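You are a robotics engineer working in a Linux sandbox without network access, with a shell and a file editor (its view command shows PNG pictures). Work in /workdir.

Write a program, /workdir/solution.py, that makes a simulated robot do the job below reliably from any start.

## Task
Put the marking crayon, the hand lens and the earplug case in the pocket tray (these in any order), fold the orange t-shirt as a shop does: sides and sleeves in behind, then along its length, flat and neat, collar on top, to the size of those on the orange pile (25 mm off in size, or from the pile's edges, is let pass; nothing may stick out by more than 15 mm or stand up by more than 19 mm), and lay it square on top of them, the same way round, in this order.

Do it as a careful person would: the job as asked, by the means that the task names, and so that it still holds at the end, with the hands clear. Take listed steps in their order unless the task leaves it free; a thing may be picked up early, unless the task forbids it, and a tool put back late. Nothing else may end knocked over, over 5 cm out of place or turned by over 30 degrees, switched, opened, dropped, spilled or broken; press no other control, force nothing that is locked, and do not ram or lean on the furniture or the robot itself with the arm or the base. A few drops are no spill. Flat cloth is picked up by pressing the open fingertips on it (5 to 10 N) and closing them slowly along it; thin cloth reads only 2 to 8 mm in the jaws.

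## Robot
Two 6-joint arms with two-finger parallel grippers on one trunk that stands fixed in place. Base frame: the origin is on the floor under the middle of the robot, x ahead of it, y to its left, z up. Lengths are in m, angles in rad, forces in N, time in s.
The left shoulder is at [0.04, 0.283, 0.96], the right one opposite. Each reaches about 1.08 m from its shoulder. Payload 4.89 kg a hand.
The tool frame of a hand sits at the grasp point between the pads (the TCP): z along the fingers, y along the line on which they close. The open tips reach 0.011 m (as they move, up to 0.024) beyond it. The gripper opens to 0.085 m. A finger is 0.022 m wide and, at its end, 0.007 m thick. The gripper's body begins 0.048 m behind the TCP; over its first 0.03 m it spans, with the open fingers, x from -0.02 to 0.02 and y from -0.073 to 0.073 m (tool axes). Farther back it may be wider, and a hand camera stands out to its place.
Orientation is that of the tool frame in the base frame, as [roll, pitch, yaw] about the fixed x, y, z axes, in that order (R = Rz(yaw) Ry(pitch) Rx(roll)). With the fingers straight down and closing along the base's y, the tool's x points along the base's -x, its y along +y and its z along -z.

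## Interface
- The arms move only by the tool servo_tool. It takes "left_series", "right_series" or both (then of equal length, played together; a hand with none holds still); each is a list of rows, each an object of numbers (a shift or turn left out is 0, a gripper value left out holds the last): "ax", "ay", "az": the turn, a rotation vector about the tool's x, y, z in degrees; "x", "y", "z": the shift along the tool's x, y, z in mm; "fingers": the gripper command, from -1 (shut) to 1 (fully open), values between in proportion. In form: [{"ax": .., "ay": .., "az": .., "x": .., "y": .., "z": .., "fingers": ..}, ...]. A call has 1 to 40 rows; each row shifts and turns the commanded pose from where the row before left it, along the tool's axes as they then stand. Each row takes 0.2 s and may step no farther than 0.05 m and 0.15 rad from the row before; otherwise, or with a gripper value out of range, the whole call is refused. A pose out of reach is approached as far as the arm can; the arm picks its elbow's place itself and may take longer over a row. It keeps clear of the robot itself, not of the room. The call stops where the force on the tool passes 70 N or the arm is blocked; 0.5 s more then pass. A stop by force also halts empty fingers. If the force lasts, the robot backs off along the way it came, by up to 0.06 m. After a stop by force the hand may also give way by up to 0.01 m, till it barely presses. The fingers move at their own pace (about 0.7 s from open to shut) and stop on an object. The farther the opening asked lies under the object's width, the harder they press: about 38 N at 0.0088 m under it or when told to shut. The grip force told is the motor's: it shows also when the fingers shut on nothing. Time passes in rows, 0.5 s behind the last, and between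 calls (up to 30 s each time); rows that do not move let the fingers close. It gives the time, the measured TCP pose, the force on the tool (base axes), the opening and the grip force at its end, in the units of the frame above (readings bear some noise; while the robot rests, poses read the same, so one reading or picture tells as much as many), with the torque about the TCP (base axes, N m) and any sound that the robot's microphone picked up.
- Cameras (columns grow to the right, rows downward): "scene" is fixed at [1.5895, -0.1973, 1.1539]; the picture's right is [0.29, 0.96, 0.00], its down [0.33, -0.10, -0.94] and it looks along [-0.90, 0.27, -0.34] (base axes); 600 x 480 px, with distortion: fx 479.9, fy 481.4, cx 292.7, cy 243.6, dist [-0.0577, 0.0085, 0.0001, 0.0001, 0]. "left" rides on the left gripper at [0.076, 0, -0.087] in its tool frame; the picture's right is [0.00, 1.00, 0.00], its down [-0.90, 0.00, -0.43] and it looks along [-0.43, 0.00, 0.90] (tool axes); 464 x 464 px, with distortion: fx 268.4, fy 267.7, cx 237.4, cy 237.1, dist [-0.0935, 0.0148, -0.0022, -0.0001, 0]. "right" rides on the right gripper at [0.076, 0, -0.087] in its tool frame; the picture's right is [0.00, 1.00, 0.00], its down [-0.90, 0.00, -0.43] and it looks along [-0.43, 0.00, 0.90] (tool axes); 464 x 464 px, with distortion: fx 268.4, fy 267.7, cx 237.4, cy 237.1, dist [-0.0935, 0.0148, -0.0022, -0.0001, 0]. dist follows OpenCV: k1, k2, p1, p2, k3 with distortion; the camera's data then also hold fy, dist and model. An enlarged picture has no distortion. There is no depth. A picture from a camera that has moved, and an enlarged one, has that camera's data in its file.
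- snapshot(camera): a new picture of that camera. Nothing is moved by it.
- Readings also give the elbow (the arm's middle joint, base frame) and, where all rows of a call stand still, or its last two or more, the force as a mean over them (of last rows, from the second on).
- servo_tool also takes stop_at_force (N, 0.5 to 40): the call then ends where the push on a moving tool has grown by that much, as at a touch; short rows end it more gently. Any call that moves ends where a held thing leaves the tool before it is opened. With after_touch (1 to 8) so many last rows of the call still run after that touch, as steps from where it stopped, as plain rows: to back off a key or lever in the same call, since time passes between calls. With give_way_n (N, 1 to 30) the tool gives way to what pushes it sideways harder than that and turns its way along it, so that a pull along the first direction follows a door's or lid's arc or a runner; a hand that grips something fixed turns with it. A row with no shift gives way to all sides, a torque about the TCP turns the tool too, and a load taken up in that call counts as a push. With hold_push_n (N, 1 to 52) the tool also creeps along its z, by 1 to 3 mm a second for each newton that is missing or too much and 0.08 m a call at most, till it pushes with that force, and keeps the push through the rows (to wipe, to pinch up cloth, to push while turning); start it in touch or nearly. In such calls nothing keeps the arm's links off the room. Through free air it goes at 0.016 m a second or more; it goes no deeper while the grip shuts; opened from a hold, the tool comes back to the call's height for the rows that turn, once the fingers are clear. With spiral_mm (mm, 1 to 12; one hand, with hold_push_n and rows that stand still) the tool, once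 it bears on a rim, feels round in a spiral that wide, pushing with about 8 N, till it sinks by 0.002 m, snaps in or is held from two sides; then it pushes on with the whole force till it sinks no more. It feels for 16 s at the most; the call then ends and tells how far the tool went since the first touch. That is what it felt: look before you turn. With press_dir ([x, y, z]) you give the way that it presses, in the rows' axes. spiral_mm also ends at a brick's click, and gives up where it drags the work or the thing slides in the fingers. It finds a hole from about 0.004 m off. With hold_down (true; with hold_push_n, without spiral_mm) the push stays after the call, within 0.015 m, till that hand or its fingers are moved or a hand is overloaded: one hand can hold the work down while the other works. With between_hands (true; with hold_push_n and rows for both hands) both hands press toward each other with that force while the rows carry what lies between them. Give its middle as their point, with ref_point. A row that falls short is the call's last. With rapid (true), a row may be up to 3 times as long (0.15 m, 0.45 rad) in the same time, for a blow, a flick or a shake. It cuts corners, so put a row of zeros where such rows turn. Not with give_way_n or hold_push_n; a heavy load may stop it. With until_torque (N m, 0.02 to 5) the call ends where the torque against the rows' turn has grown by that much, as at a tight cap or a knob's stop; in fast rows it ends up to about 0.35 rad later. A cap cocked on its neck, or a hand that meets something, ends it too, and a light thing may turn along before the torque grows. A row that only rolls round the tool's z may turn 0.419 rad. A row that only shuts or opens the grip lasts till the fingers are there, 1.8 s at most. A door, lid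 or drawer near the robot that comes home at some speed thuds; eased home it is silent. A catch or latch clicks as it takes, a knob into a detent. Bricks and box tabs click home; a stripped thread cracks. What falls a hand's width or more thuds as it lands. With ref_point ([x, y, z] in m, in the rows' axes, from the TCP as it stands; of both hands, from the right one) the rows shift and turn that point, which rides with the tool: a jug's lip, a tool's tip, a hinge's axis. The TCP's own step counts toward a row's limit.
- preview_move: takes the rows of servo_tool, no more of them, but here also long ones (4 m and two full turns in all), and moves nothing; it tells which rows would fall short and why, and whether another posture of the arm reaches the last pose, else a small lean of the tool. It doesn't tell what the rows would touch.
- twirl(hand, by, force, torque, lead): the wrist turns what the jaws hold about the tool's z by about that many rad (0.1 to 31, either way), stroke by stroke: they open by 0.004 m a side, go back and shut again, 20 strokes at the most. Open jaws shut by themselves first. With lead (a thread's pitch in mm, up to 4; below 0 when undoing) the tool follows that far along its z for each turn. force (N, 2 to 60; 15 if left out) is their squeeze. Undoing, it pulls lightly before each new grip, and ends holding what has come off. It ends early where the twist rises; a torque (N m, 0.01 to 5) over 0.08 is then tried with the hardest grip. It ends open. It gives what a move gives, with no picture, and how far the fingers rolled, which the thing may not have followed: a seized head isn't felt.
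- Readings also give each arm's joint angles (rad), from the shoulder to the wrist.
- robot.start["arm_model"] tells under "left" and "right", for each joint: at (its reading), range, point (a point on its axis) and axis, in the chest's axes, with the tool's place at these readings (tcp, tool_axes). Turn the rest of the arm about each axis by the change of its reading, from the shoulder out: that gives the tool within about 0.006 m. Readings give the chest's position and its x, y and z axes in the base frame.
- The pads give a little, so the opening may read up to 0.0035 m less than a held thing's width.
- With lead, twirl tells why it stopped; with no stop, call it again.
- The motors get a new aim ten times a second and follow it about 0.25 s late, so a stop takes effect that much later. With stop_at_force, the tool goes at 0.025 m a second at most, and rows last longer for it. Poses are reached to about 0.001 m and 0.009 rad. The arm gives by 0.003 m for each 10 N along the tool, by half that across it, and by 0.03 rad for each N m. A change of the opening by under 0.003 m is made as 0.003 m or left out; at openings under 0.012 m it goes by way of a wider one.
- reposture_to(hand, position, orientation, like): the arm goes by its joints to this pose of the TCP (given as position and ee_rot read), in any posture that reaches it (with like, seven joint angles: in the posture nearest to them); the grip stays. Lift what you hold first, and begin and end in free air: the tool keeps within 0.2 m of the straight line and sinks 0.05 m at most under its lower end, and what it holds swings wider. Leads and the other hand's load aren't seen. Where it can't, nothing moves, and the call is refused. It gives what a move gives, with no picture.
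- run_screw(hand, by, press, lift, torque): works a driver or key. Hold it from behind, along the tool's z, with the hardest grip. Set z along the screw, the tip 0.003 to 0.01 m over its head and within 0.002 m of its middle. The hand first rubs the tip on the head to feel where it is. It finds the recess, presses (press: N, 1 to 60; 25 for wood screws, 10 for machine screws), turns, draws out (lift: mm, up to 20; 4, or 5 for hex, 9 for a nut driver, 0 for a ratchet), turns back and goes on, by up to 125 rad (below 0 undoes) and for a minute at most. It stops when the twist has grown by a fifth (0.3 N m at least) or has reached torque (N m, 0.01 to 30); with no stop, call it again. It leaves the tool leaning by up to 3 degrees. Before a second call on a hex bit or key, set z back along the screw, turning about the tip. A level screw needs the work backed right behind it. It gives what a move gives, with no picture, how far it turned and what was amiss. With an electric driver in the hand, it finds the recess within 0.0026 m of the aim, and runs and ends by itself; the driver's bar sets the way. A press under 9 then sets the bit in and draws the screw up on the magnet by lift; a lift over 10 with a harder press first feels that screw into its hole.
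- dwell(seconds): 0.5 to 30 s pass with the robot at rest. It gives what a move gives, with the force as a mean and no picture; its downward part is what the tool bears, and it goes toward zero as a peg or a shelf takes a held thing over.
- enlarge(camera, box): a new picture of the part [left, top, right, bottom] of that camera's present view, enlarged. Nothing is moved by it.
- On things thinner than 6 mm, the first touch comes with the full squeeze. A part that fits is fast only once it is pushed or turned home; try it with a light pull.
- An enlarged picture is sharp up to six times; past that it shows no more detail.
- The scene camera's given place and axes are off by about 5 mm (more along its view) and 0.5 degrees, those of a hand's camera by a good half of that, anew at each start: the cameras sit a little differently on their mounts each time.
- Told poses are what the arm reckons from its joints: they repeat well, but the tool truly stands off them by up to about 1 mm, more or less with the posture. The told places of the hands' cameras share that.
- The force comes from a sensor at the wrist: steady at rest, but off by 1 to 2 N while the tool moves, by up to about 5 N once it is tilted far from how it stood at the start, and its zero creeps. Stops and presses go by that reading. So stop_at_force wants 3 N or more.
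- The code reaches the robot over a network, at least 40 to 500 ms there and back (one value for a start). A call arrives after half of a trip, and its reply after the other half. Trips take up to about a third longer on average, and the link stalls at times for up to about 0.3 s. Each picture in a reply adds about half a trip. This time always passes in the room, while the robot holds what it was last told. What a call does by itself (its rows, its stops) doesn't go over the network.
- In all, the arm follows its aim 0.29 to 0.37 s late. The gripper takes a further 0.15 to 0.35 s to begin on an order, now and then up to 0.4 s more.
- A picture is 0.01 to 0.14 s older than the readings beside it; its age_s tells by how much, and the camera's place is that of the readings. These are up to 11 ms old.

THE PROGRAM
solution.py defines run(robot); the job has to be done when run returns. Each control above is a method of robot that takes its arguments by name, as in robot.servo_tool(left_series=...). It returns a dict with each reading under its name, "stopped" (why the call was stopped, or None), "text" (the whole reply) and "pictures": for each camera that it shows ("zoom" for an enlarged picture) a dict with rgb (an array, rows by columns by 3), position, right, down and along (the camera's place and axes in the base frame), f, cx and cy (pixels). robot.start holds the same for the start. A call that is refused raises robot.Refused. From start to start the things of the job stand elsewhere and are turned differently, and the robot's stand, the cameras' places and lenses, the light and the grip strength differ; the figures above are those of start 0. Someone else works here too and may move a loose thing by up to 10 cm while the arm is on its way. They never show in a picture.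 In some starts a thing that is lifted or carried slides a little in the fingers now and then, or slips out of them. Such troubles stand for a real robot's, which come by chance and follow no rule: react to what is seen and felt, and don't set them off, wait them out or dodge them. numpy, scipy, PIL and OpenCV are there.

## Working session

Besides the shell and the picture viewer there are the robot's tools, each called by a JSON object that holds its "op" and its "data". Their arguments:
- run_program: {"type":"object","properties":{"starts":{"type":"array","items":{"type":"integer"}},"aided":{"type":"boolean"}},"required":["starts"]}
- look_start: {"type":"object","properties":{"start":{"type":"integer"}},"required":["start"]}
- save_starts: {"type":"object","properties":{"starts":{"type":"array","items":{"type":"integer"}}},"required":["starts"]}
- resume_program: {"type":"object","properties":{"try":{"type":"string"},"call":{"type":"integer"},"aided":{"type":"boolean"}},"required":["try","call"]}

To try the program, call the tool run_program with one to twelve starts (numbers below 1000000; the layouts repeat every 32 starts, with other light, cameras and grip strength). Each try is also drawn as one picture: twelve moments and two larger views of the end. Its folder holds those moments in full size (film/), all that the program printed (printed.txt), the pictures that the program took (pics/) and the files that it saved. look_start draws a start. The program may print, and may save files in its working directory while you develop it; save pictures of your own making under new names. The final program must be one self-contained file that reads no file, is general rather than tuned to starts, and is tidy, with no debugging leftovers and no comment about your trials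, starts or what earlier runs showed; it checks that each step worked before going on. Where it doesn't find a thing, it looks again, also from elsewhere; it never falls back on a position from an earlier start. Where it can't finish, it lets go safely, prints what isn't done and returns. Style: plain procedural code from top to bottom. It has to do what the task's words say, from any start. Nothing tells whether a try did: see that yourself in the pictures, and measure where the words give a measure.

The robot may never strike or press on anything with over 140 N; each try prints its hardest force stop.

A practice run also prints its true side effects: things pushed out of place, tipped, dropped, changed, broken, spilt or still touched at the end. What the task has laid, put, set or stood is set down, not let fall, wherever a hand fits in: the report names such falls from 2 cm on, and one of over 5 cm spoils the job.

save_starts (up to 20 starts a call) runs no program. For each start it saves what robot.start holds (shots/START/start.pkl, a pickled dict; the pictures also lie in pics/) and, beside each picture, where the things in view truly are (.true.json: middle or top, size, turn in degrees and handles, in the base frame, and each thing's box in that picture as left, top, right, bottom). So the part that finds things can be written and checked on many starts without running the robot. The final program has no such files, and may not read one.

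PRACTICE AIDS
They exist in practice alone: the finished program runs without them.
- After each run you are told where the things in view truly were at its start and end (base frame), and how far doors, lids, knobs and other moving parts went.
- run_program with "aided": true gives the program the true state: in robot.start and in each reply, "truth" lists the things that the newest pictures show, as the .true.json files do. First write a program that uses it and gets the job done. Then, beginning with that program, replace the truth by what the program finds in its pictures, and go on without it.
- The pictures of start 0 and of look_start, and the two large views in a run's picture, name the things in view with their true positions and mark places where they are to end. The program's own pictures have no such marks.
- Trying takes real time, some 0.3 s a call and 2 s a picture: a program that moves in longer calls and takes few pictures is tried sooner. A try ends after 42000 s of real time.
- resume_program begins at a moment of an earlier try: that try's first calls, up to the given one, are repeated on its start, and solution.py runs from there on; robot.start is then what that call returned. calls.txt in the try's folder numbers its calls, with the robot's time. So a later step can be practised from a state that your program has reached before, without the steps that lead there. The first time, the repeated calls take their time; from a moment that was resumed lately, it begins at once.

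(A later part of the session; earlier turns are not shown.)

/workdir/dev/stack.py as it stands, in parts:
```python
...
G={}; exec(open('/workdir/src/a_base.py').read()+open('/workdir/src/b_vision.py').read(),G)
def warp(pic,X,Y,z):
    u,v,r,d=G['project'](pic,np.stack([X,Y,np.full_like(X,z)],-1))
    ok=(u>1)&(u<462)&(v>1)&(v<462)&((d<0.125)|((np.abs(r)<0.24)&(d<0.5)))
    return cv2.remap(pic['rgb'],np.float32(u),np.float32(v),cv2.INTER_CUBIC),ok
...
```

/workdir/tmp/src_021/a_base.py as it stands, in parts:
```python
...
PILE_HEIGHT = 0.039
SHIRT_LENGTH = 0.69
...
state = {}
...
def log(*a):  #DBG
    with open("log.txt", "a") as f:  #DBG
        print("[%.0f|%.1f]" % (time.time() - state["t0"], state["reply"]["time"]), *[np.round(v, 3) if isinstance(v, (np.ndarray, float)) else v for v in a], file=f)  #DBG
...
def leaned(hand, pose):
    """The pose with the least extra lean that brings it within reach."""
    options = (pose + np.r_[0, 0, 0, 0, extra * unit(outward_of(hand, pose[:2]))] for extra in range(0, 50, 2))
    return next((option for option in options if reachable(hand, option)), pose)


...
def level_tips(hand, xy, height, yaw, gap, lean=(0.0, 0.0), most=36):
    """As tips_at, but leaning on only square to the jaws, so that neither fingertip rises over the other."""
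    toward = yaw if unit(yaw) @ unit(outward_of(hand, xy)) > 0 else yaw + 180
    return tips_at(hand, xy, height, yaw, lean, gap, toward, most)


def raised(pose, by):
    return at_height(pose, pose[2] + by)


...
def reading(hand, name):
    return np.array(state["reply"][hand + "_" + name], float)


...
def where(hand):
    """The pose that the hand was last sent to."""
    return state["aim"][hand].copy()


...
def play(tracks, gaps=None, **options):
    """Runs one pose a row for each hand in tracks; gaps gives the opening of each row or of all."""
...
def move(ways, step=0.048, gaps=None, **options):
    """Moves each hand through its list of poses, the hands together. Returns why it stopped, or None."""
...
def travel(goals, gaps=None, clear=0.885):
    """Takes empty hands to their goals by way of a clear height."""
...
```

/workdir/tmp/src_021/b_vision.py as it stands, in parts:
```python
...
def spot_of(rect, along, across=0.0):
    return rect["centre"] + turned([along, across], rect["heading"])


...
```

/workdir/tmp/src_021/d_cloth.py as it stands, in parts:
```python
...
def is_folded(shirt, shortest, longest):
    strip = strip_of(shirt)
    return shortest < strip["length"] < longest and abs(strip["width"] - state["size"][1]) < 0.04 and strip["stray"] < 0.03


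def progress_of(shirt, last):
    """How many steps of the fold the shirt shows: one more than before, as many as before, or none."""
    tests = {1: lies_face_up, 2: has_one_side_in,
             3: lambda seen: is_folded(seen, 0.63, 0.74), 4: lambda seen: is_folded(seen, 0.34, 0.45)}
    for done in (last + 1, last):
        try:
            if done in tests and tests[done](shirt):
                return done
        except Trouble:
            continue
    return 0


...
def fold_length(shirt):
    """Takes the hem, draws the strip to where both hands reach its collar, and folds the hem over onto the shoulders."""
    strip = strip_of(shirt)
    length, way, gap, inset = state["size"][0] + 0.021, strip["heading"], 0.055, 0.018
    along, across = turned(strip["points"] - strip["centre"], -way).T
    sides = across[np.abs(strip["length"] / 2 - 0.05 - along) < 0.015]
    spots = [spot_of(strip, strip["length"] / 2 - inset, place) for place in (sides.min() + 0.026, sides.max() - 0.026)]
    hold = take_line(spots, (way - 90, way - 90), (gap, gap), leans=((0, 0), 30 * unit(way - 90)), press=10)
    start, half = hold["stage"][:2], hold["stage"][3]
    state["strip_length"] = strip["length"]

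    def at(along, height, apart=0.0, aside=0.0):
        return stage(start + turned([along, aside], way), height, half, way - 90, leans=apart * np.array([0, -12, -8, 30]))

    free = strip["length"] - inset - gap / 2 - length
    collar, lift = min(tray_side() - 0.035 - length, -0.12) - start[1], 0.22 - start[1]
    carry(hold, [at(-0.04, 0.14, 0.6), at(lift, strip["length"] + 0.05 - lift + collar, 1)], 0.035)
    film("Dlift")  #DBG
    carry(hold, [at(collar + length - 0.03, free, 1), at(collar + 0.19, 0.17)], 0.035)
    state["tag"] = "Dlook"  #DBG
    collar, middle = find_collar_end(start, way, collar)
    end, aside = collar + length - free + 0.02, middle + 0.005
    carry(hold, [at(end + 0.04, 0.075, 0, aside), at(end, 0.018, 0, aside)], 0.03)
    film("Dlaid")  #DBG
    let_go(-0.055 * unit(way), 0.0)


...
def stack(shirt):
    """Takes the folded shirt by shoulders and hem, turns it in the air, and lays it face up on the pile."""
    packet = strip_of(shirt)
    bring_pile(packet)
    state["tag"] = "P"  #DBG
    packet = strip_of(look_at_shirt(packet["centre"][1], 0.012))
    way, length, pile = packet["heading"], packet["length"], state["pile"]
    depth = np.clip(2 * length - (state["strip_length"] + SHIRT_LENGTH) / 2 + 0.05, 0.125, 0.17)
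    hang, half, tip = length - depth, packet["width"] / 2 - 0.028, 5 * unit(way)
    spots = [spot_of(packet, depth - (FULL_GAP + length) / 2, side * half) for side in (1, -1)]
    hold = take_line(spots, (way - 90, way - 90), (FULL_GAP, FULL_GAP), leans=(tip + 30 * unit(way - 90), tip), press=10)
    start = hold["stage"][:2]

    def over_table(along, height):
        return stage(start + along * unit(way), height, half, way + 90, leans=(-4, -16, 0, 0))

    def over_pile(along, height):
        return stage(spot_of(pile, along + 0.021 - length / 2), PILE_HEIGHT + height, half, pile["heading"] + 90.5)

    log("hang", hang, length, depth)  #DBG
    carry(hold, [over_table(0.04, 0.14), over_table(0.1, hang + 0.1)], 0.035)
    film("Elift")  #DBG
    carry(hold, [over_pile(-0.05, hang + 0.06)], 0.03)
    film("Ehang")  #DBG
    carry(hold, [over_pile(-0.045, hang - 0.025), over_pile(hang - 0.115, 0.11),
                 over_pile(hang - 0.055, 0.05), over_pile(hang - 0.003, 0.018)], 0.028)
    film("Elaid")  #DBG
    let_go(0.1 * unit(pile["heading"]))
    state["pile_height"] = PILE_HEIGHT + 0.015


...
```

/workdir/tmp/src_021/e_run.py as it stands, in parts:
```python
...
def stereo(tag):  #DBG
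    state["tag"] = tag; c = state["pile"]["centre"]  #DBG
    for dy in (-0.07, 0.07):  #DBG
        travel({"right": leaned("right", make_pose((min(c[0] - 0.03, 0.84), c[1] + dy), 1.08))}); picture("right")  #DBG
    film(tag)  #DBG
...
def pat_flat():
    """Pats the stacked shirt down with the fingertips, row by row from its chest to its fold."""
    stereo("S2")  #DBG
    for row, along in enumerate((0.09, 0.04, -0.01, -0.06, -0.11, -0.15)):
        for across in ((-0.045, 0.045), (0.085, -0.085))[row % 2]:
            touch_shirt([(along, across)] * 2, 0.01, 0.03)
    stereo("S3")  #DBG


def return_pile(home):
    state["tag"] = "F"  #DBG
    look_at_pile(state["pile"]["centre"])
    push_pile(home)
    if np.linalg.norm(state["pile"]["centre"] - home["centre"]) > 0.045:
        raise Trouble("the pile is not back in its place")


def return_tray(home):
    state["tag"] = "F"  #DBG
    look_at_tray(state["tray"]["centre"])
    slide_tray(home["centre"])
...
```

View /workdir/tmp/a.png

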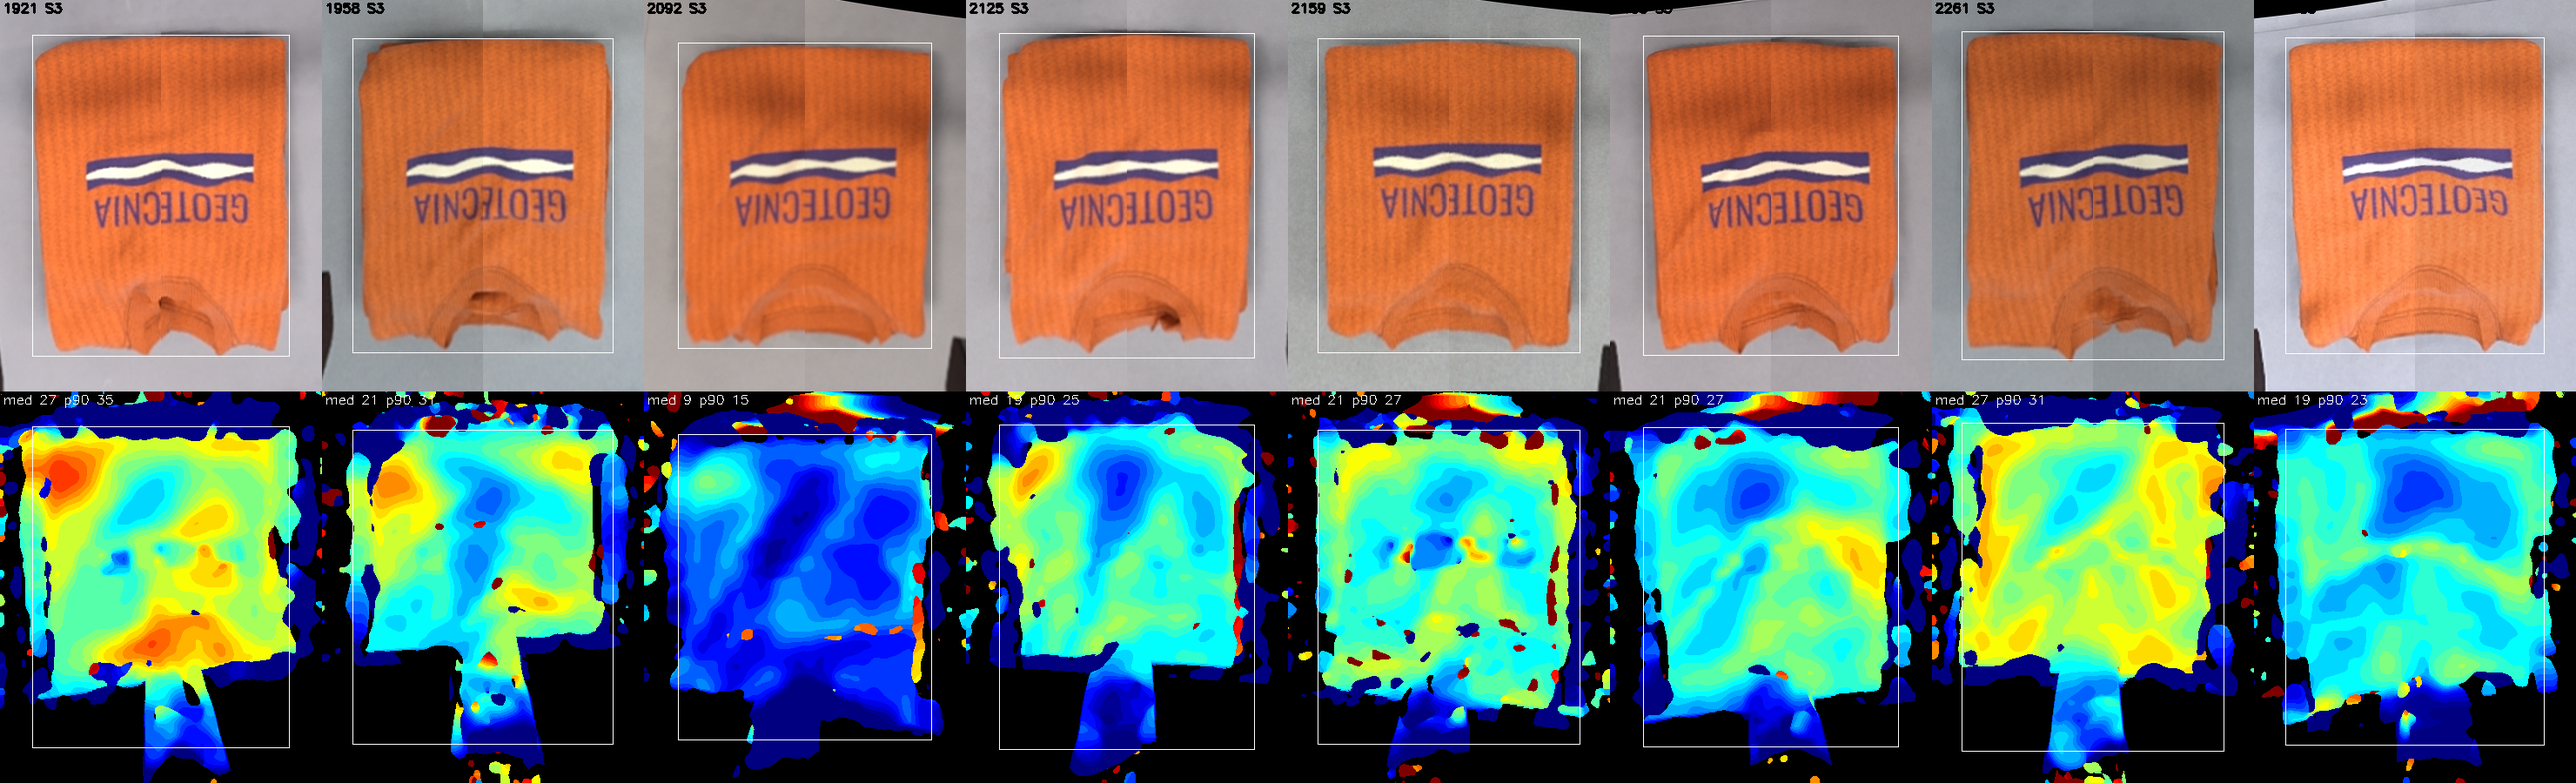

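```bash
cd /workdir && python3 dev/ends.py 021 tmp/a.png 1921,2026,2228,2125,1958,2261 S054,S048,S043,S039,S036,S1 6 && python3 - <<'EOF'
import cv2
a=cv2.imread('/workdir/tmp/a.png'); import numpy as np
cv2.imwrite('/workdir/tmp/a.png',np.vstack([np.vstack([a[i*300:i*300+16],a[i*300+90:i*300+300]]) for i in range(6)]))
EOF
grep -v -e taut -e '] items' -e close -e picked -e 'set down' runs/021_start2059/log.txt | cut -c1-230 | sed -n 8,60p; ls runs/021_start2059/*.png;  python3 dev/sheet.py 021 tmp/b.png H,Ahang,A,Ar,Arr,B,C 2059 260 4
```

```text
[479|153.9] tray check 0.001
[541|172.2] tray slid l [0.711 0.425 0.776] F[0.7, 0.3, -0.1] g0.0/22 | r [ 0.66  -0.333  1.219] F[0.7, 1.0, -0.3] g85.1/0
[555|176.4] tray {'centre': array([0.72773712, 0.37731006]), 'length': 0.22367047119140626, 'width': 0.1403150177001953, 'heading': 20.323135375976562}
[555|176.4] room 0.21 -0.018 (np.float64(-0.8119999999999998), np.float64(0.5277865683827885))
[563|178.6] H l [0.499 0.6   1.08 ] F[0.9, 0.0, -0.2] g85.1/0 | r [ 0.688 -0.114  1.218] F[0.8, 0.8, -0.2] g85.1/0 [[0.804, 0.214, 0.742], [0.816, 0.148, 0.742], [0.849, 0.069, 0.773], [0.668, -0.036, 0.768]] [0.768, -0.194, 0.755
[563|178.6] STEP 0 area 0.097
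[563|178.6] pinch {'left': [0.813, 0.198, 0.766, -91.696, 0.0, 0.0], 'right': [0.706, -0.205, 0.778, -1.696, 0.0, 0.0]}
[621|185.6] down l [0.813 0.198 0.768] F[-1.0, 0.1, 5.9] g30.8/1 | r [ 0.706 -0.205  0.779] F[0.4, 0.1, 2.1] g40.5/0
[1195|191.4] shut l [0.813 0.198 0.769] F[-0.5, 0.2, 6.4] g3.7/27 | r [ 0.706 -0.205  0.779] F[0.7, 0.7, 2.2] g3.2/7
[1359|193.5] held l [0.813 0.198 0.786] F[0.3, 0.0, -0.1] g3.7/27 | r [ 0.706 -0.206  0.798] F[-0.1, 0.6, -0.6] g3.2/7
[1469|195.0] again l [0.813 0.198 0.786] F[0.3, 0.1, -0.1] g3.7/27 | r [ 0.706 -0.206  0.802] F[0.1, 0.3, -0.6] g2.3/27
[1856|203.0] Ahang l [0.452 0.135 1.224] F[0.2, -1.2, -0.5] g3.7/27 | r [ 0.452 -0.404  1.224] F[-0.1, 1.5, -0.9] g2.3/27 [[0.442, 0.163, 1.197], [0.449, 0.135, 0.783], [0.439, -0.379, 0.658], [0.454, -0.339, 1.066]] [0.526, -0.40
[2191|209.0] laid [  1.06    0.19    0.772 -90.354  29.839  -3.243] [ 1.062 -0.346  0.775  0.042 24.011 -1.47 ]
[2498|216.8] A l [0.499 0.6   1.08 ] F[0.2, 0.0, -0.1] g84.9/0 | r [ 0.69  -0.136  1.219] F[0.4, 1.1, -0.2] g84.9/0 [[1.072, 0.212, 0.751], [0.666, 0.196, 0.753], [0.553, -0.339, 0.734], [0.944, -0.286, 0.741]] [0.89, -0.324, 0.74
[2498|216.8] ways [89.082 90.    88.727]
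[2498|216.8] face up? 0.255 179.082 [0.108 0.113 0.111] tuck 0.072 ink 0.184 [[ 0.757  0.194]
 [ 0.749 -0.366]]
[2498|216.8] STEP 0 area 0.255
[2498|216.8] pinch {'left': [0.673, 0.182, 0.768, -90.918, 0.0, 0.0], 'right': [0.664, -0.342, 0.768, 89.082, 0.0, 0.0]}
[2642|225.0] down l [0.674 0.182 0.762] F[1.6, 0.5, 9.4] g50.8/2 | r [ 0.665 -0.342  0.765] F[0.0, -0.1, 8.9] g50.4/2
[3081|230.8] shut l [0.676 0.182 0.766] F[2.7, 0.2, 16.9] g2.3/27 | r [ 0.666 -0.343  0.768] F[-0.4, 0.5, 15.0] g6.0/8
[3214|232.6] held l [0.673 0.182 0.778] F[0.7, -0.2, 0.0] g2.3/26 | r [ 0.664 -0.343  0.781] F[0.4, 0.3, -1.0] g3.9/27
[3504|237.7] Ahang l [0.462 0.212 1.244] F[0.7, -2.9, -0.3] g2.3/27 | r [ 0.462 -0.353  1.244] F[0.4, 3.9, -1.3] g3.9/27 [[0.464, 0.223, 0.771], [0.461, 0.217, 1.239], [0.427, -0.351, 1.135], [0.514, -0.297, 0.647]] [0.424, -0.331
[3848|243.7] laid [  1.059   0.194   0.771 -90.052  29.457  -2.962] [ 1.065 -0.376  0.776 90.071 22.087 -1.911]
[4086|250.3] Ar l [0.498 0.598 1.079] F[-0.1, 0.0, 0.2] g85.1/0 | r [ 0.688 -0.135  1.219] F[0.8, 1.1, -0.3] g85.1/0 [[0.637, 0.204, 0.742], [1.071, 0.182, 0.758], [0.99, -0.374, 0.769], [0.537, -0.307, 0.714]] [0.864, -0.385, 0.7
[4086|250.3] STEP 0 area 0.29
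[4086|250.3] pinch {'left': [0.661, 0.18, 0.768, -91.637, 0.0, 0.0], 'right': [0.646, -0.37, 0.768, 88.363, 0.0, 0.0]}
[4204|258.7] down l [0.663 0.18  0.762] F[0.1, 0.5, 10.0] g51.5/3 | r [ 0.646 -0.37   0.764] F[0.9, 0.0, 8.3] g50.8/2
[4421|261.7] shut l [0.664 0.18  0.766] F[2.6, 1.2, 18.1] g3.9/27 | r [ 0.647 -0.37   0.767] F[1.7, 0.7, 15.2] g4.4/16
[4562|263.5] held l [0.661 0.181 0.777] F[0.2, -0.3, 0.1] g3.7/27 | r [ 0.645 -0.37   0.78 ] F[0.0, 0.3, -0.5] g3.9/27
[4866|268.5] Ahang l [0.462 0.209 1.244] F[0.5, -3.0, -0.4] g3.7/27 | r [ 0.462 -0.375  1.243] F[-0.3, 3.2, -1.1] g3.9/26 [[0.461, 0.232, 1.219], [0.463, 0.206, 0.784], [0.464, -0.309, 0.66], [0.422, -0.325, 1.123]] [0.518, -0.39,
[5248|274.7] laid [  1.061   0.198   0.773 -89.95   29.696  -2.612] [ 1.063 -0.393  0.774 89.998 21.911 -2.173]
[5467|282.0] Arr l [0.501 0.598 1.083] F[-0.2, 0.4, 0.3] g85.1/0 | r [ 0.693 -0.134  1.219] F[0.0, 1.3, -0.4] g85.1/0 [[1.077, 0.199, 0.748], [0.658, 0.203, 0.746], [0.553, -0.315, 0.716], [0.968, -0.338, 0.756]] [0.87, -0.403, 0.
[5467|282.0] ways [87.138 87.709 87.709]
[5467|282.0] face up? 0.295 177.709 [0.103 0.106 0.106] tuck 0.011 ink 0.188 [[ 0.758  0.198]
 [ 0.733 -0.424]]
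[5467|282.0] STEP 1 area 0.295
[5467|282.0] ways [87.138 87.709 87.709]
[5467|282.0] pinch {'left': [0.758, 0.18, 0.768, -92.291, 0.0, 0.0], 'right': [0.734, -0.406, 0.768, 87.709, 0.0, 0.0]}
[5590|290.6] down l [0.759 0.18  0.763] F[-1.2, 0.6, 10.2] g51.3/2 | r [ 0.734 -0.407  0.763] F[-0.1, 0.6, 8.2] g50.8/1
[5942|296.4] shut l [0.76  0.18  0.766] F[-0.5, -1.2, 15.4] g6.0/8 | r [ 0.735 -0.407  0.767] F[2.0, 1.5, 13.5] g3.7/26
[6094|298.4] held l [0.758 0.18  0.778] F[0.2, -0.1, 0.1] g3.7/27 | r [ 0.734 -0.407  0.78 ] F[-0.2, 0.2, -0.6] g3.7/26
[6446|304.7] Bhang l [0.462 0.212 1.244] F[0.2, -1.4, -0.4] g3.7/27 | r [ 0.462 -0.415  1.243] F[-0.1, 2.0, -1.0] g3.7/27 [[0.464, 0.247, 0.863], [0.451, 0.214, 1.137], [0.458, -0.328, 1.042], [0.495, -0.28, 0.725]] [0.469, -0.424
[6764|310.8] laid [  1.062   0.19    0.773 -90.275  29.674  -3.08 ] [ 1.063 -0.434  0.774 89.85  21.666 -2.991]
[7000|318.1] B l [0.5  0.6  1.08] F[0.5, 0.4, 0.4] g85.1/0 | r [ 0.69  -0.136  1.219] F[0.0, 0.6, -0.2] g84.9/0 [[0.731, 0.226, 0.742], [0.99, 0.184, 0.746], [0.906, -0.352, 0.752], [0.584, -0.309, 0.747]] [0.941, -0.454, 0.742] 0
[7000|318.1] one side? True [0.371 0.382 0.386 0.392] 4167
[7000|318.1] STEP 2 area 0.274
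[7000|318.1] second -0.279 1.096 [ 0.568 -0.296] [ 0.644 -0.178] [0.065 0.18 ]
[7000|318.1] pinch {'left': [0.741, 0.204, 0.77, -90.279, 0.0, 0.0], 'right': [0.61, -0.31, 0.77, 89.721, 0.0, 0.0]}
[7115|326.8] down l [0.742 0.204 0.764] F[0.5, 0.3, 8.8] g36.8/1 | r [ 0.61  -0.31   0.765] F[-1.2, 0.1, 9.6] g36.8/1
[7539|332.6] shut l [0.743 0.204 0.766] F[2.5, 0.2, 10.7] g3.2/26 | r [ 0.611 -0.31   0.766] F[1.6, 0.2, 11.0] g3.2/12
[7647|333.8] held l [0.741 0.203 0.78 ] F[0.4, 0.1, -0.1] g3.2/27 | r [ 0.609 -0.31   0.781] F[0.6, 0.1, -0.6] g3.2/12
[8121|340.0] Claid l [0.665 0.205 0.78 ] F[-0.1, 0.3, 0.2] g3.2/27 | r [ 0.778 -0.309  0.78 ] F[-0.3, -0.2, 0.6] g3.2/12 [[0.655, 0.222, 0.754], [0.772, 0.196, 0.747], [0.71, -0.34, 0.748], [0.774, -0.326, 0.753]] [0.748, -0.44, 0
runs/021_start2059/A.png
runs/021_start2059/Ar.png
runs/021_start2059/Arr.png
runs/021_start2059/B.png
runs/021_start2059/C.png
runs/021_start2059/H.png
runs/021_start2059/film.png
```

View /workdir/tmp/a.png

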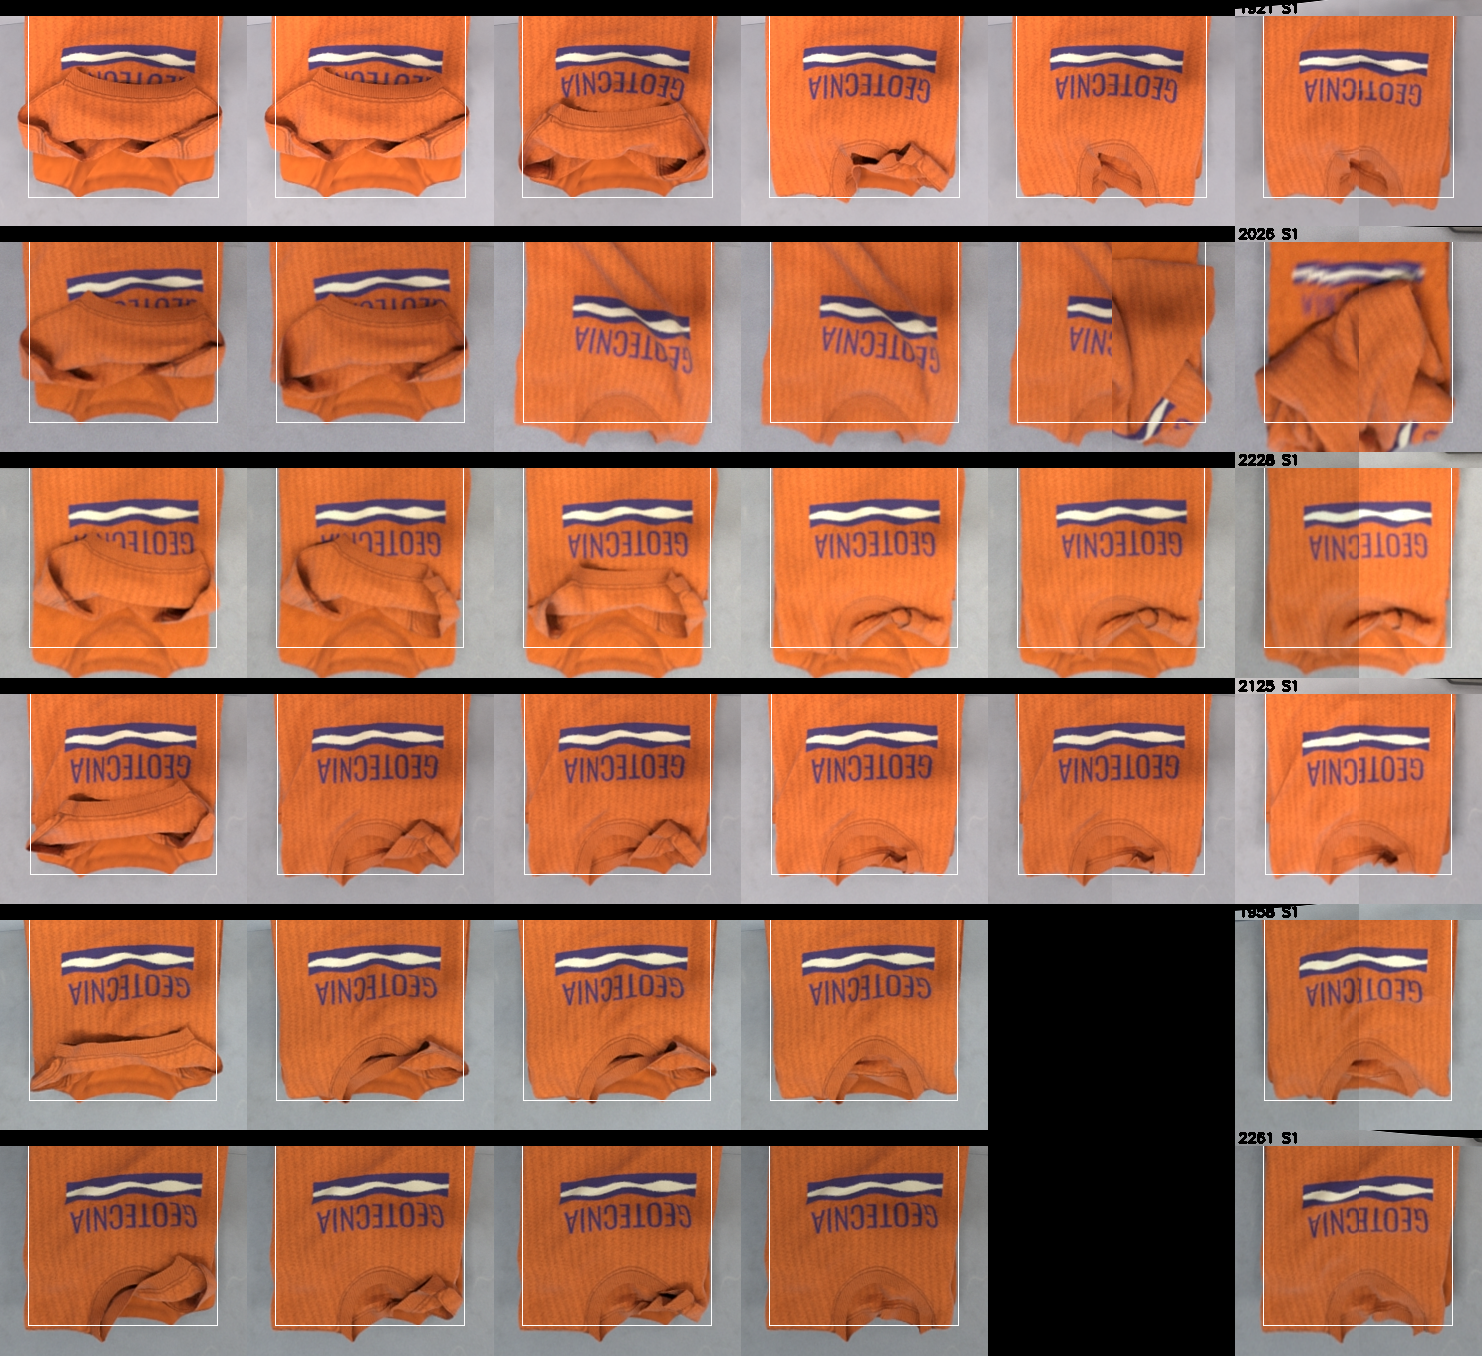

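View /workdir/tmp/b.png

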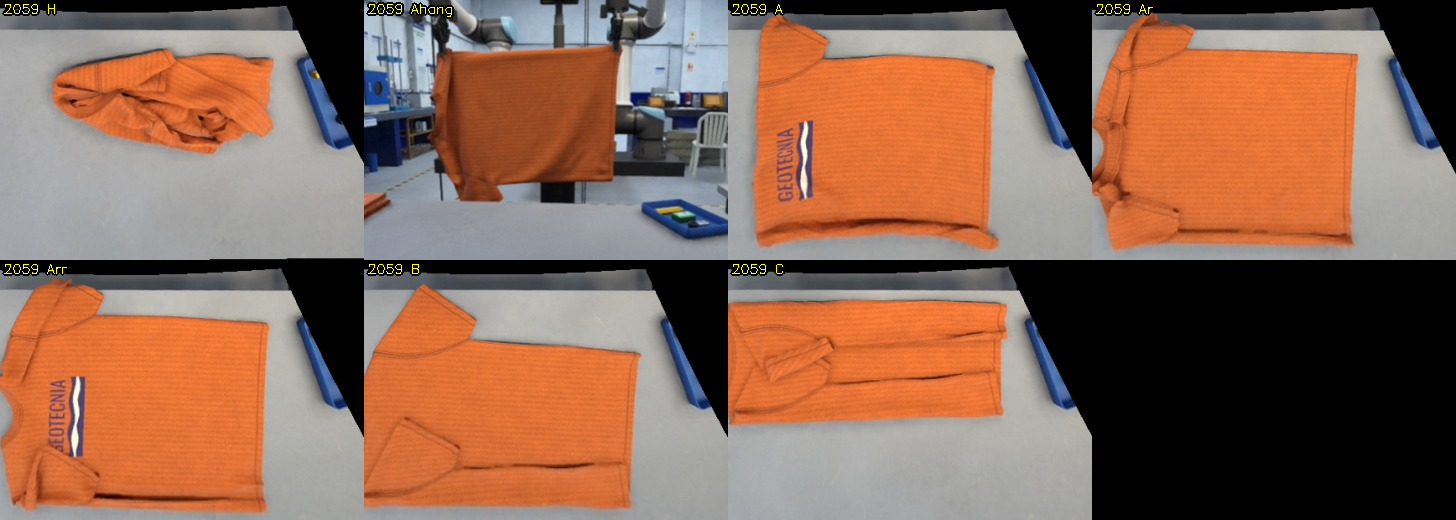

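```bash
cd /workdir && python3 dev/packet.py 019 tmp/b.png all
```

```text
(no output)
```

View /workdir/tmp/b.png

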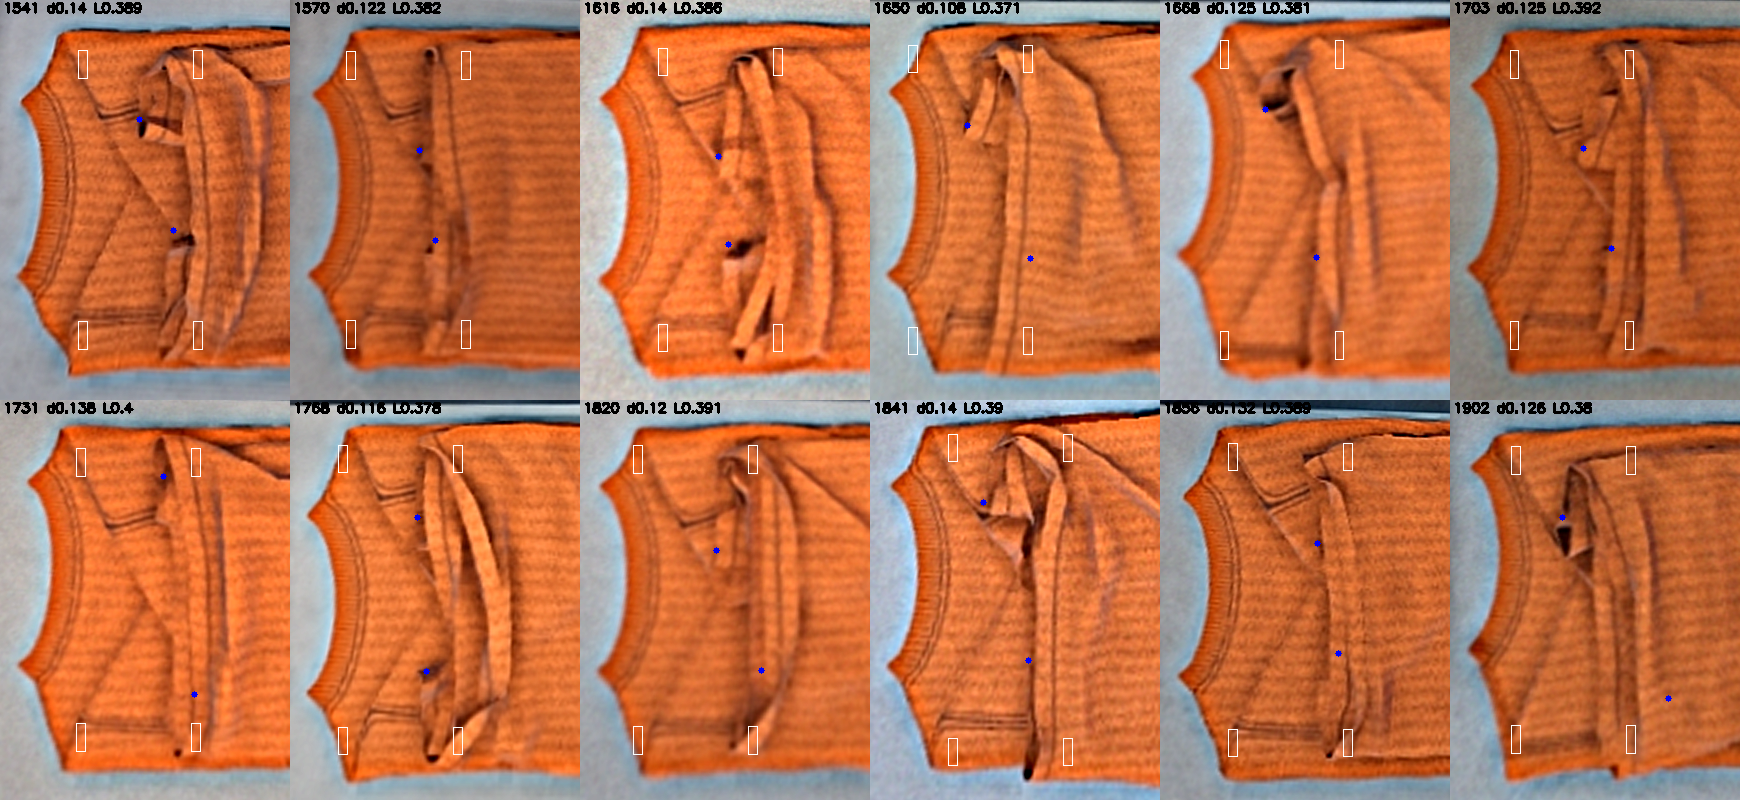

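```bash
cd /workdir && cat > tmp/t34.py <<'EOF'
import sys,glob,pickle,re,cv2,numpy as np,ast
sys.path.insert(0,'/workdir/dev')
from stack import G,warp
cells=[]
for s in (1921,1958,2092,2125,2159,2195,2261,2294):
    d=f'/workdir/runs/021_start{s}'; L=open(d+'/log.txt').read().splitlines()
    hs=[i for i,l in enumerate(L) if '] hang ' in l]
    l=[l for l in L[:hs[-1]] if '] strip {' in l][-1]; r=ast.literal_eval(l[l.index('{'):l.index('}')+1])
    f=[f for f in sorted(glob.glob(f'{d}/p*_P_*.pkl')) if 'scene' not in f][-1]; pic,truth=pickle.load(open(f,'rb'))
    res=.001; B,A=np.meshgrid(np.arange(330)*res-.165,np.arange(430)*res-.215,indexing='ij')
    P=np.array(r['centre'])+G['turned'](np.stack([A,-B],-1),r['heading']); im=warp(pic,P[...,0],P[...,1],.756)[0][...,::-1].copy()
    g=im.astype(np.float32); im=np.uint8(np.clip((g-cv2.GaussianBlur(g,(0,0),12))*1.5+g,0,255))
    cv2.putText(im,str(s),(3,12),0,.45,(0,0,0),2)
    pic=pickle.load(open(sorted(glob.glob(f'{d}/p*_Ehang_scene.pkl'))[-1],'rb'))[0]
    u,v=G['project'](pic,[.46,-.37,.97])[:2]
    a=cv2.resize(cv2.getRectSubPix(np.ascontiguousarray(pic['rgb'][...,::-1]),(215,165),(float(u),float(v))),(430,330),interpolation=cv2.INTER_CUBIC)
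    cells.append(np.vstack([im,a]))
cv2.imwrite('tmp/a.png',np.vstack([np.hstack(cells[:4]),np.hstack(cells[4:])]))
EOF
python3 tmp/t34.py
```

```text
(no output)
```

View /workdir/tmp/a.png

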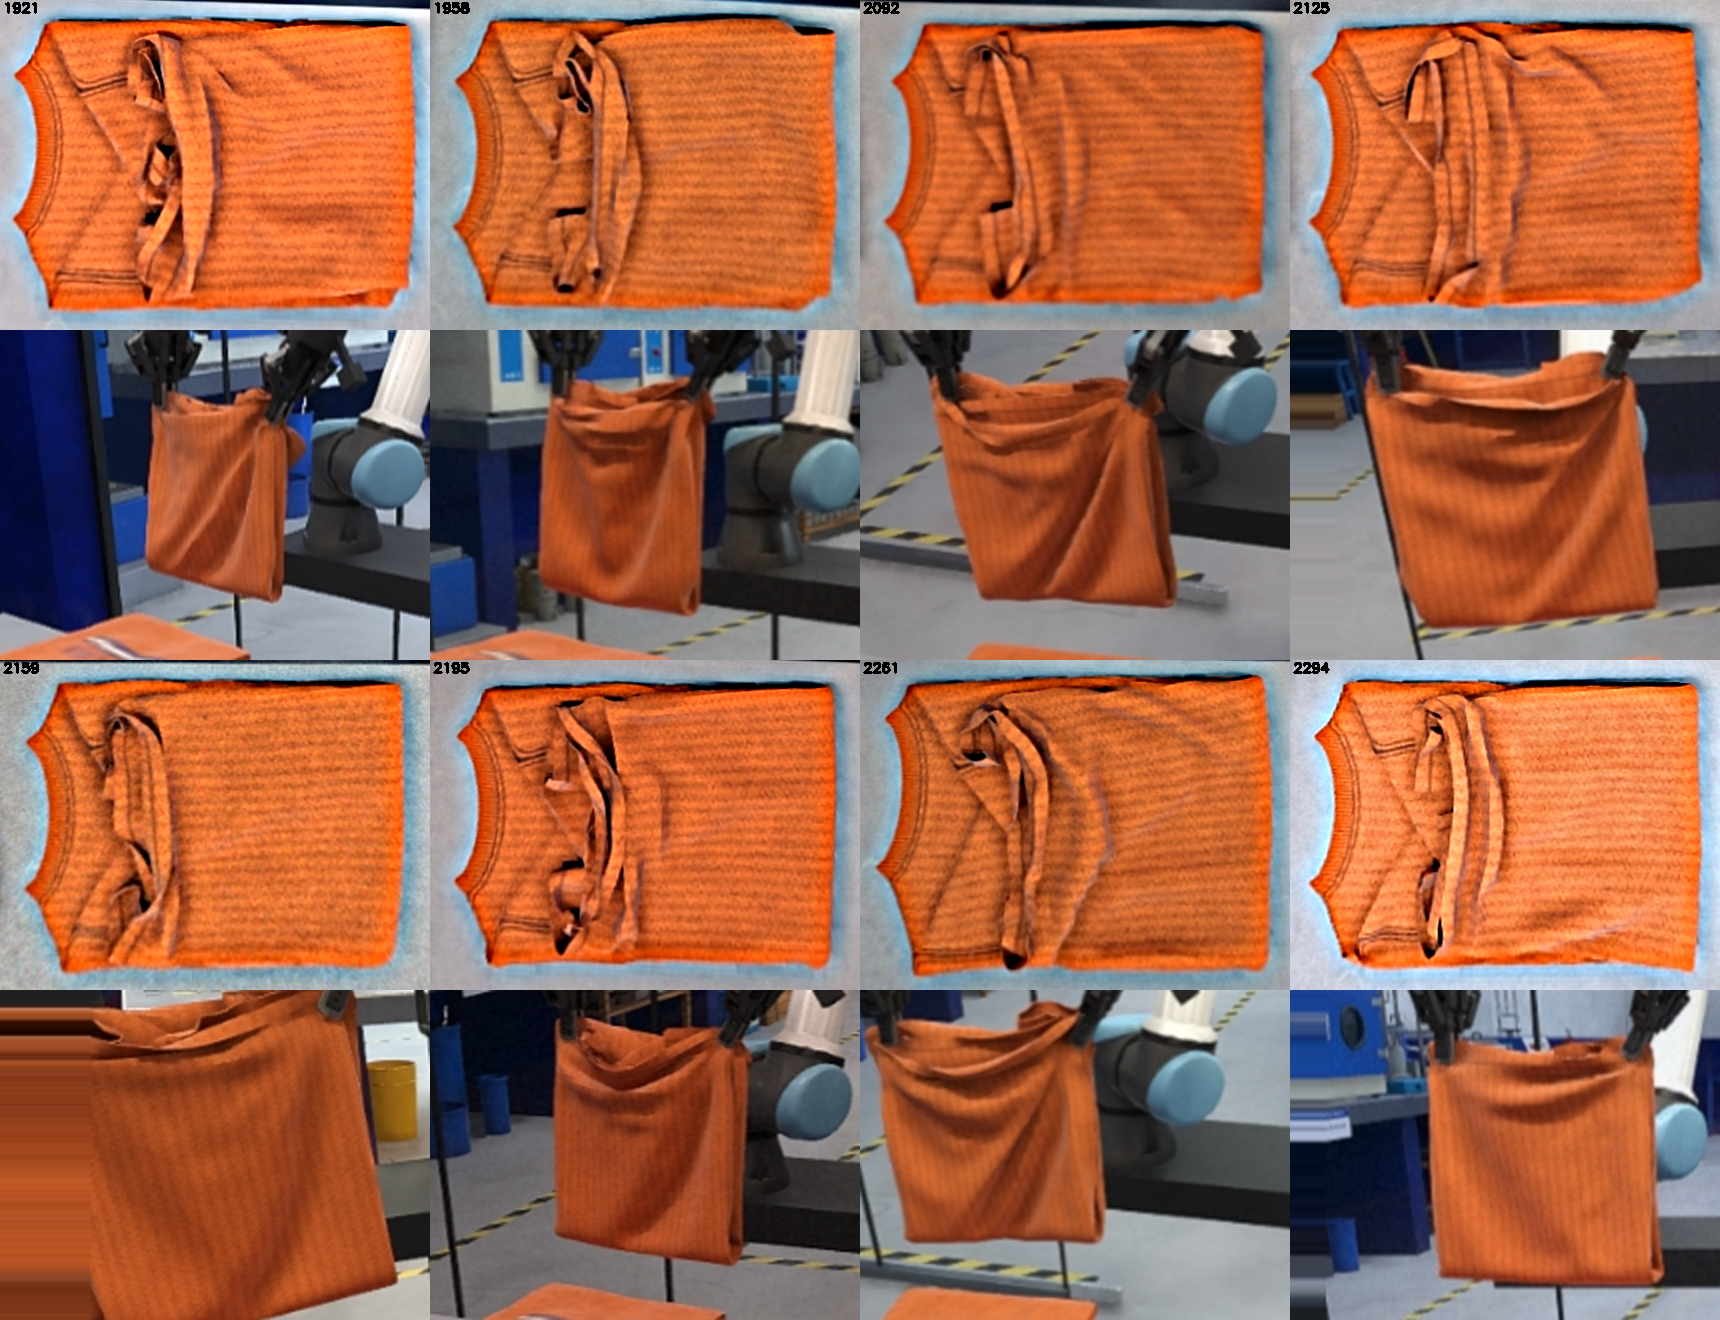

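```bash
cd /workdir && python3 - <<'EOF'
def sub(f,a,b):
    t=open(f).read(); assert t.count(a)==1,(f,a,t.count(a)); open(f,'w').write(t.replace(a,b))
sub('src/d_cloth.py','state["size"][0] + 0.021, strip["heading"]','state["size"][0] + 0.01, strip["heading"]')
sub('src/d_cloth.py','is_folded(seen, 0.34, 0.45)','is_folded(seen, 0.34, 0.44)')
sub('src/d_cloth.py','np.clip(2 * length - (state["strip_length"] + SHIRT_LENGTH) / 2 + 0.05, 0.125, 0.17)','np.clip(2 * length - SHIRT_LENGTH + 0.049, 0.123, 0.15)')
sub('src/d_cloth.py','    state["strip_length"] = strip["length"]\n','')
sub('src/d_cloth.py','along + 0.021 - length / 2)','along + 0.018 - length / 2)')
sub('src/d_cloth.py','over_pile(-0.05, hang + 0.06)','over_pile(-0.035, hang + 0.06)')
sub('src/d_cloth.py','over_pile(-0.045, hang - 0.025)','over_pile(-0.025, hang - 0.012)')
sub('src/e_run.py','''    stereo("S3")  #DBG
''','''    stereo("S3")  #DBG
    for n, spots in enumerate((((-0.125, -0.065), (-0.125, 0.065), (-0.1, -0.08), (-0.1, 0.08), (-0.155, -0.065), (-0.155, 0.065)),  #DBG
                               ((0.135, 0.04), (0.135, -0.04), (0.09, 0.08), (0.09, -0.08), (0.06, 0.03), (0.06, -0.03)))):  #DBG
        for spot in spots:  #DBG
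            pose = level_tips("right", spot_of(state["pile"], *spot), PILE_HEIGHT + 0.012, state["pile"]["heading"], 0.07)  #DBG
            if pose is None: log("no reach", spot); continue  #DBG
            above = leaned("right", raised(pose, 0.045))  #DBG
            if np.linalg.norm(where("right")[:3] - above[:3]) > 0.2: travel({"right": above}, {"right": 0.07})  #DBG
            move({"right": [above, pose]}, 0.03, {"right": 0.07}); f0 = reading("right", "wrist_force")  #DBG
            play({"right": [where("right")] * 3}, hold_push_n=8)  #DBG
            log("press", spot, f0, round(where("right")[2] - pose[2] + 0.012, 4), reading("right", "wrist_force"))  #DBG
            move({"right": [above]}, 0.03)  #DBG
        stereo("S%d" % (n + 4))  #DBG
''')
EOF
python3 - <<'EOF'
import glob,re
for r in('019','021'):
  for d in sorted(glob.glob(f'/workdir/runs/{r}_start*')):
    L=open(d+'/log.txt').read().splitlines()
    k=[i for i,l in enumerate(L) if '] stack ' in l]
    if not k: continue
    f=lambda l:tuple(round(float(x)*1000) for x in re.search(r"'length': ([\d.]+), 'width': ([\d.]+)",l).groups())
    print(d[-13:],f(L[k[0]]),[f(l) for l in L[k[0]+1:] if '] pile {' in l])
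EOF
python3 dev/build.py a_base b_vision c_items d_cloth e_run && (python3 dev/fake.py 0 4 & python3 dev/fake.py 6 14; wait) 2>&1 | cut -c1-400; grep -h -e press -e 'no reach' tmp/fake_start6/log.txt | tail -12
```

```text
019_start1541 (359, 278) [(368, 295), (369, 294), (370, 293)]
019_start1570 (359, 279) [(368, 285), (366, 282), (368, 282)]
019_start1616 (356, 278) [(431, 286), (421, 285), (431, 284)]
019_start1650 (356, 277) [(348, 288), (348, 286), (350, 290)]
019_start1668 (354, 278) [(353, 308), (355, 305), (353, 304), (353, 305), (354, 305), (354, 305), (354, 305), (353, 305), (353, 305)]
019_start1703 (364, 282) [(372, 294), (374, 292), (374, 293)]
019_start1731 (362, 282) [(376, 294), (375, 293), (378, 292)]
019_start1768 (360, 279) [(364, 301), (364, 298), (364, 298)]
019_start1820 (363, 283) [(392, 304), (392, 324), (391, 323)]
019_start1841 (361, 281) [(430, 306), (425, 305), (431, 305)]
019_start1856 (359, 280) [(369, 291), (369, 289), (370, 289)]
019_start1902 (360, 279) [(392, 288), (392, 288), (395, 286)]
021_start1921 (363, 284) [(368, 298), (367, 297), (369, 295)]
021_start1958 (360, 280) [(359, 301), (358, 301), (360, 300)]
021_start1993 (358, 278) [(367, 294), (367, 294), (364, 289)]
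021_start2026 (361, 282) [(444, 300), (433, 299), (442, 300)]
021_start2092 (355, 278) [(348, 294), (349, 292), (350, 292)]
021_start2125 (361, 280) [(370, 292), (370, 293), (373, 293)]
021_start2159 (360, 282) [(360, 302), (360, 300), (361, 300)]
021_start2195 (362, 282) [(366, 295), (365, 291), (366, 292)]
021_start2228 (358, 280) [(380, 289), (383, 288), (382, 289), (381, 289), (381, 289), (381, 289), (381, 289), (381, 289), (381, 289)]
021_start2261 (358, 284) [(380, 303), (379, 300), (377, 300)]
021_start2294 (361, 279) [(362, 299), (362, 298), (362, 296), (362, 297), (363, 296), (363, 296), (363, 296), (363, 296), (362, 296)]
1488 lines
6 sim 475 s, 348 calls, clear (0.059, 'D') unreach 0 [] hem 0.26 slides 0 looks 6 [] 01234
14 sim 350 s, 258 calls, clear (0.049, 'D') unreach 0 [] hem 0.36 slides 0 looks 3 [] 01234
0 sim 462 s, 336 calls, clear (0.06, 'D') unreach 0 [] hem 0.32 slides 0 looks 5 [] 01234
4 sim 422 s, 310 calls, clear (0.074, 'D') unreach 0 [] hem 0.21 slides 0 looks 6 [] 01234
[30|413.1] press (-0.125, -0.065) [0. 3. 0.] 0.012 [0. 3. 0.]
[30|417.6] press (-0.125, 0.065) [0. 3. 0.] 0.012 [0. 3. 0.]
[30|422.1] press (-0.1, -0.08) [0. 3. 0.] 0.012 [0. 3. 0.]
[31|426.8] press (-0.1, 0.08) [0. 3. 0.] 0.012 [0. 3. 0.]
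[31|431.5] press (-0.155, -0.065) [0. 3. 0.] 0.012 [0. 3. 0.]
[31|436.0] press (-0.155, 0.065) [0. 3. 0.] 0.012 [0. 3. 0.]
[31|445.8] press (0.135, 0.04) [0. 3. 0.] 0.012 [0. 3. 0.]
[31|449.9] press (0.135, -0.04) [0. 3. 0.] 0.012 [0. 3. 0.]
[31|454.4] press (0.09, 0.08) [0. 3. 0.] 0.012 [0. 3. 0.]
[31|459.1] press (0.09, -0.08) [0. 3. 0.] 0.012 [0. 3. 0.]
[31|463.4] press (0.06, 0.03) [0. 3. 0.] 0.012 [0. 3. 0.]
[31|467.3] press (0.06, -0.03) [0. 3. 0.] 0.012 [0. 3. 0.]
```

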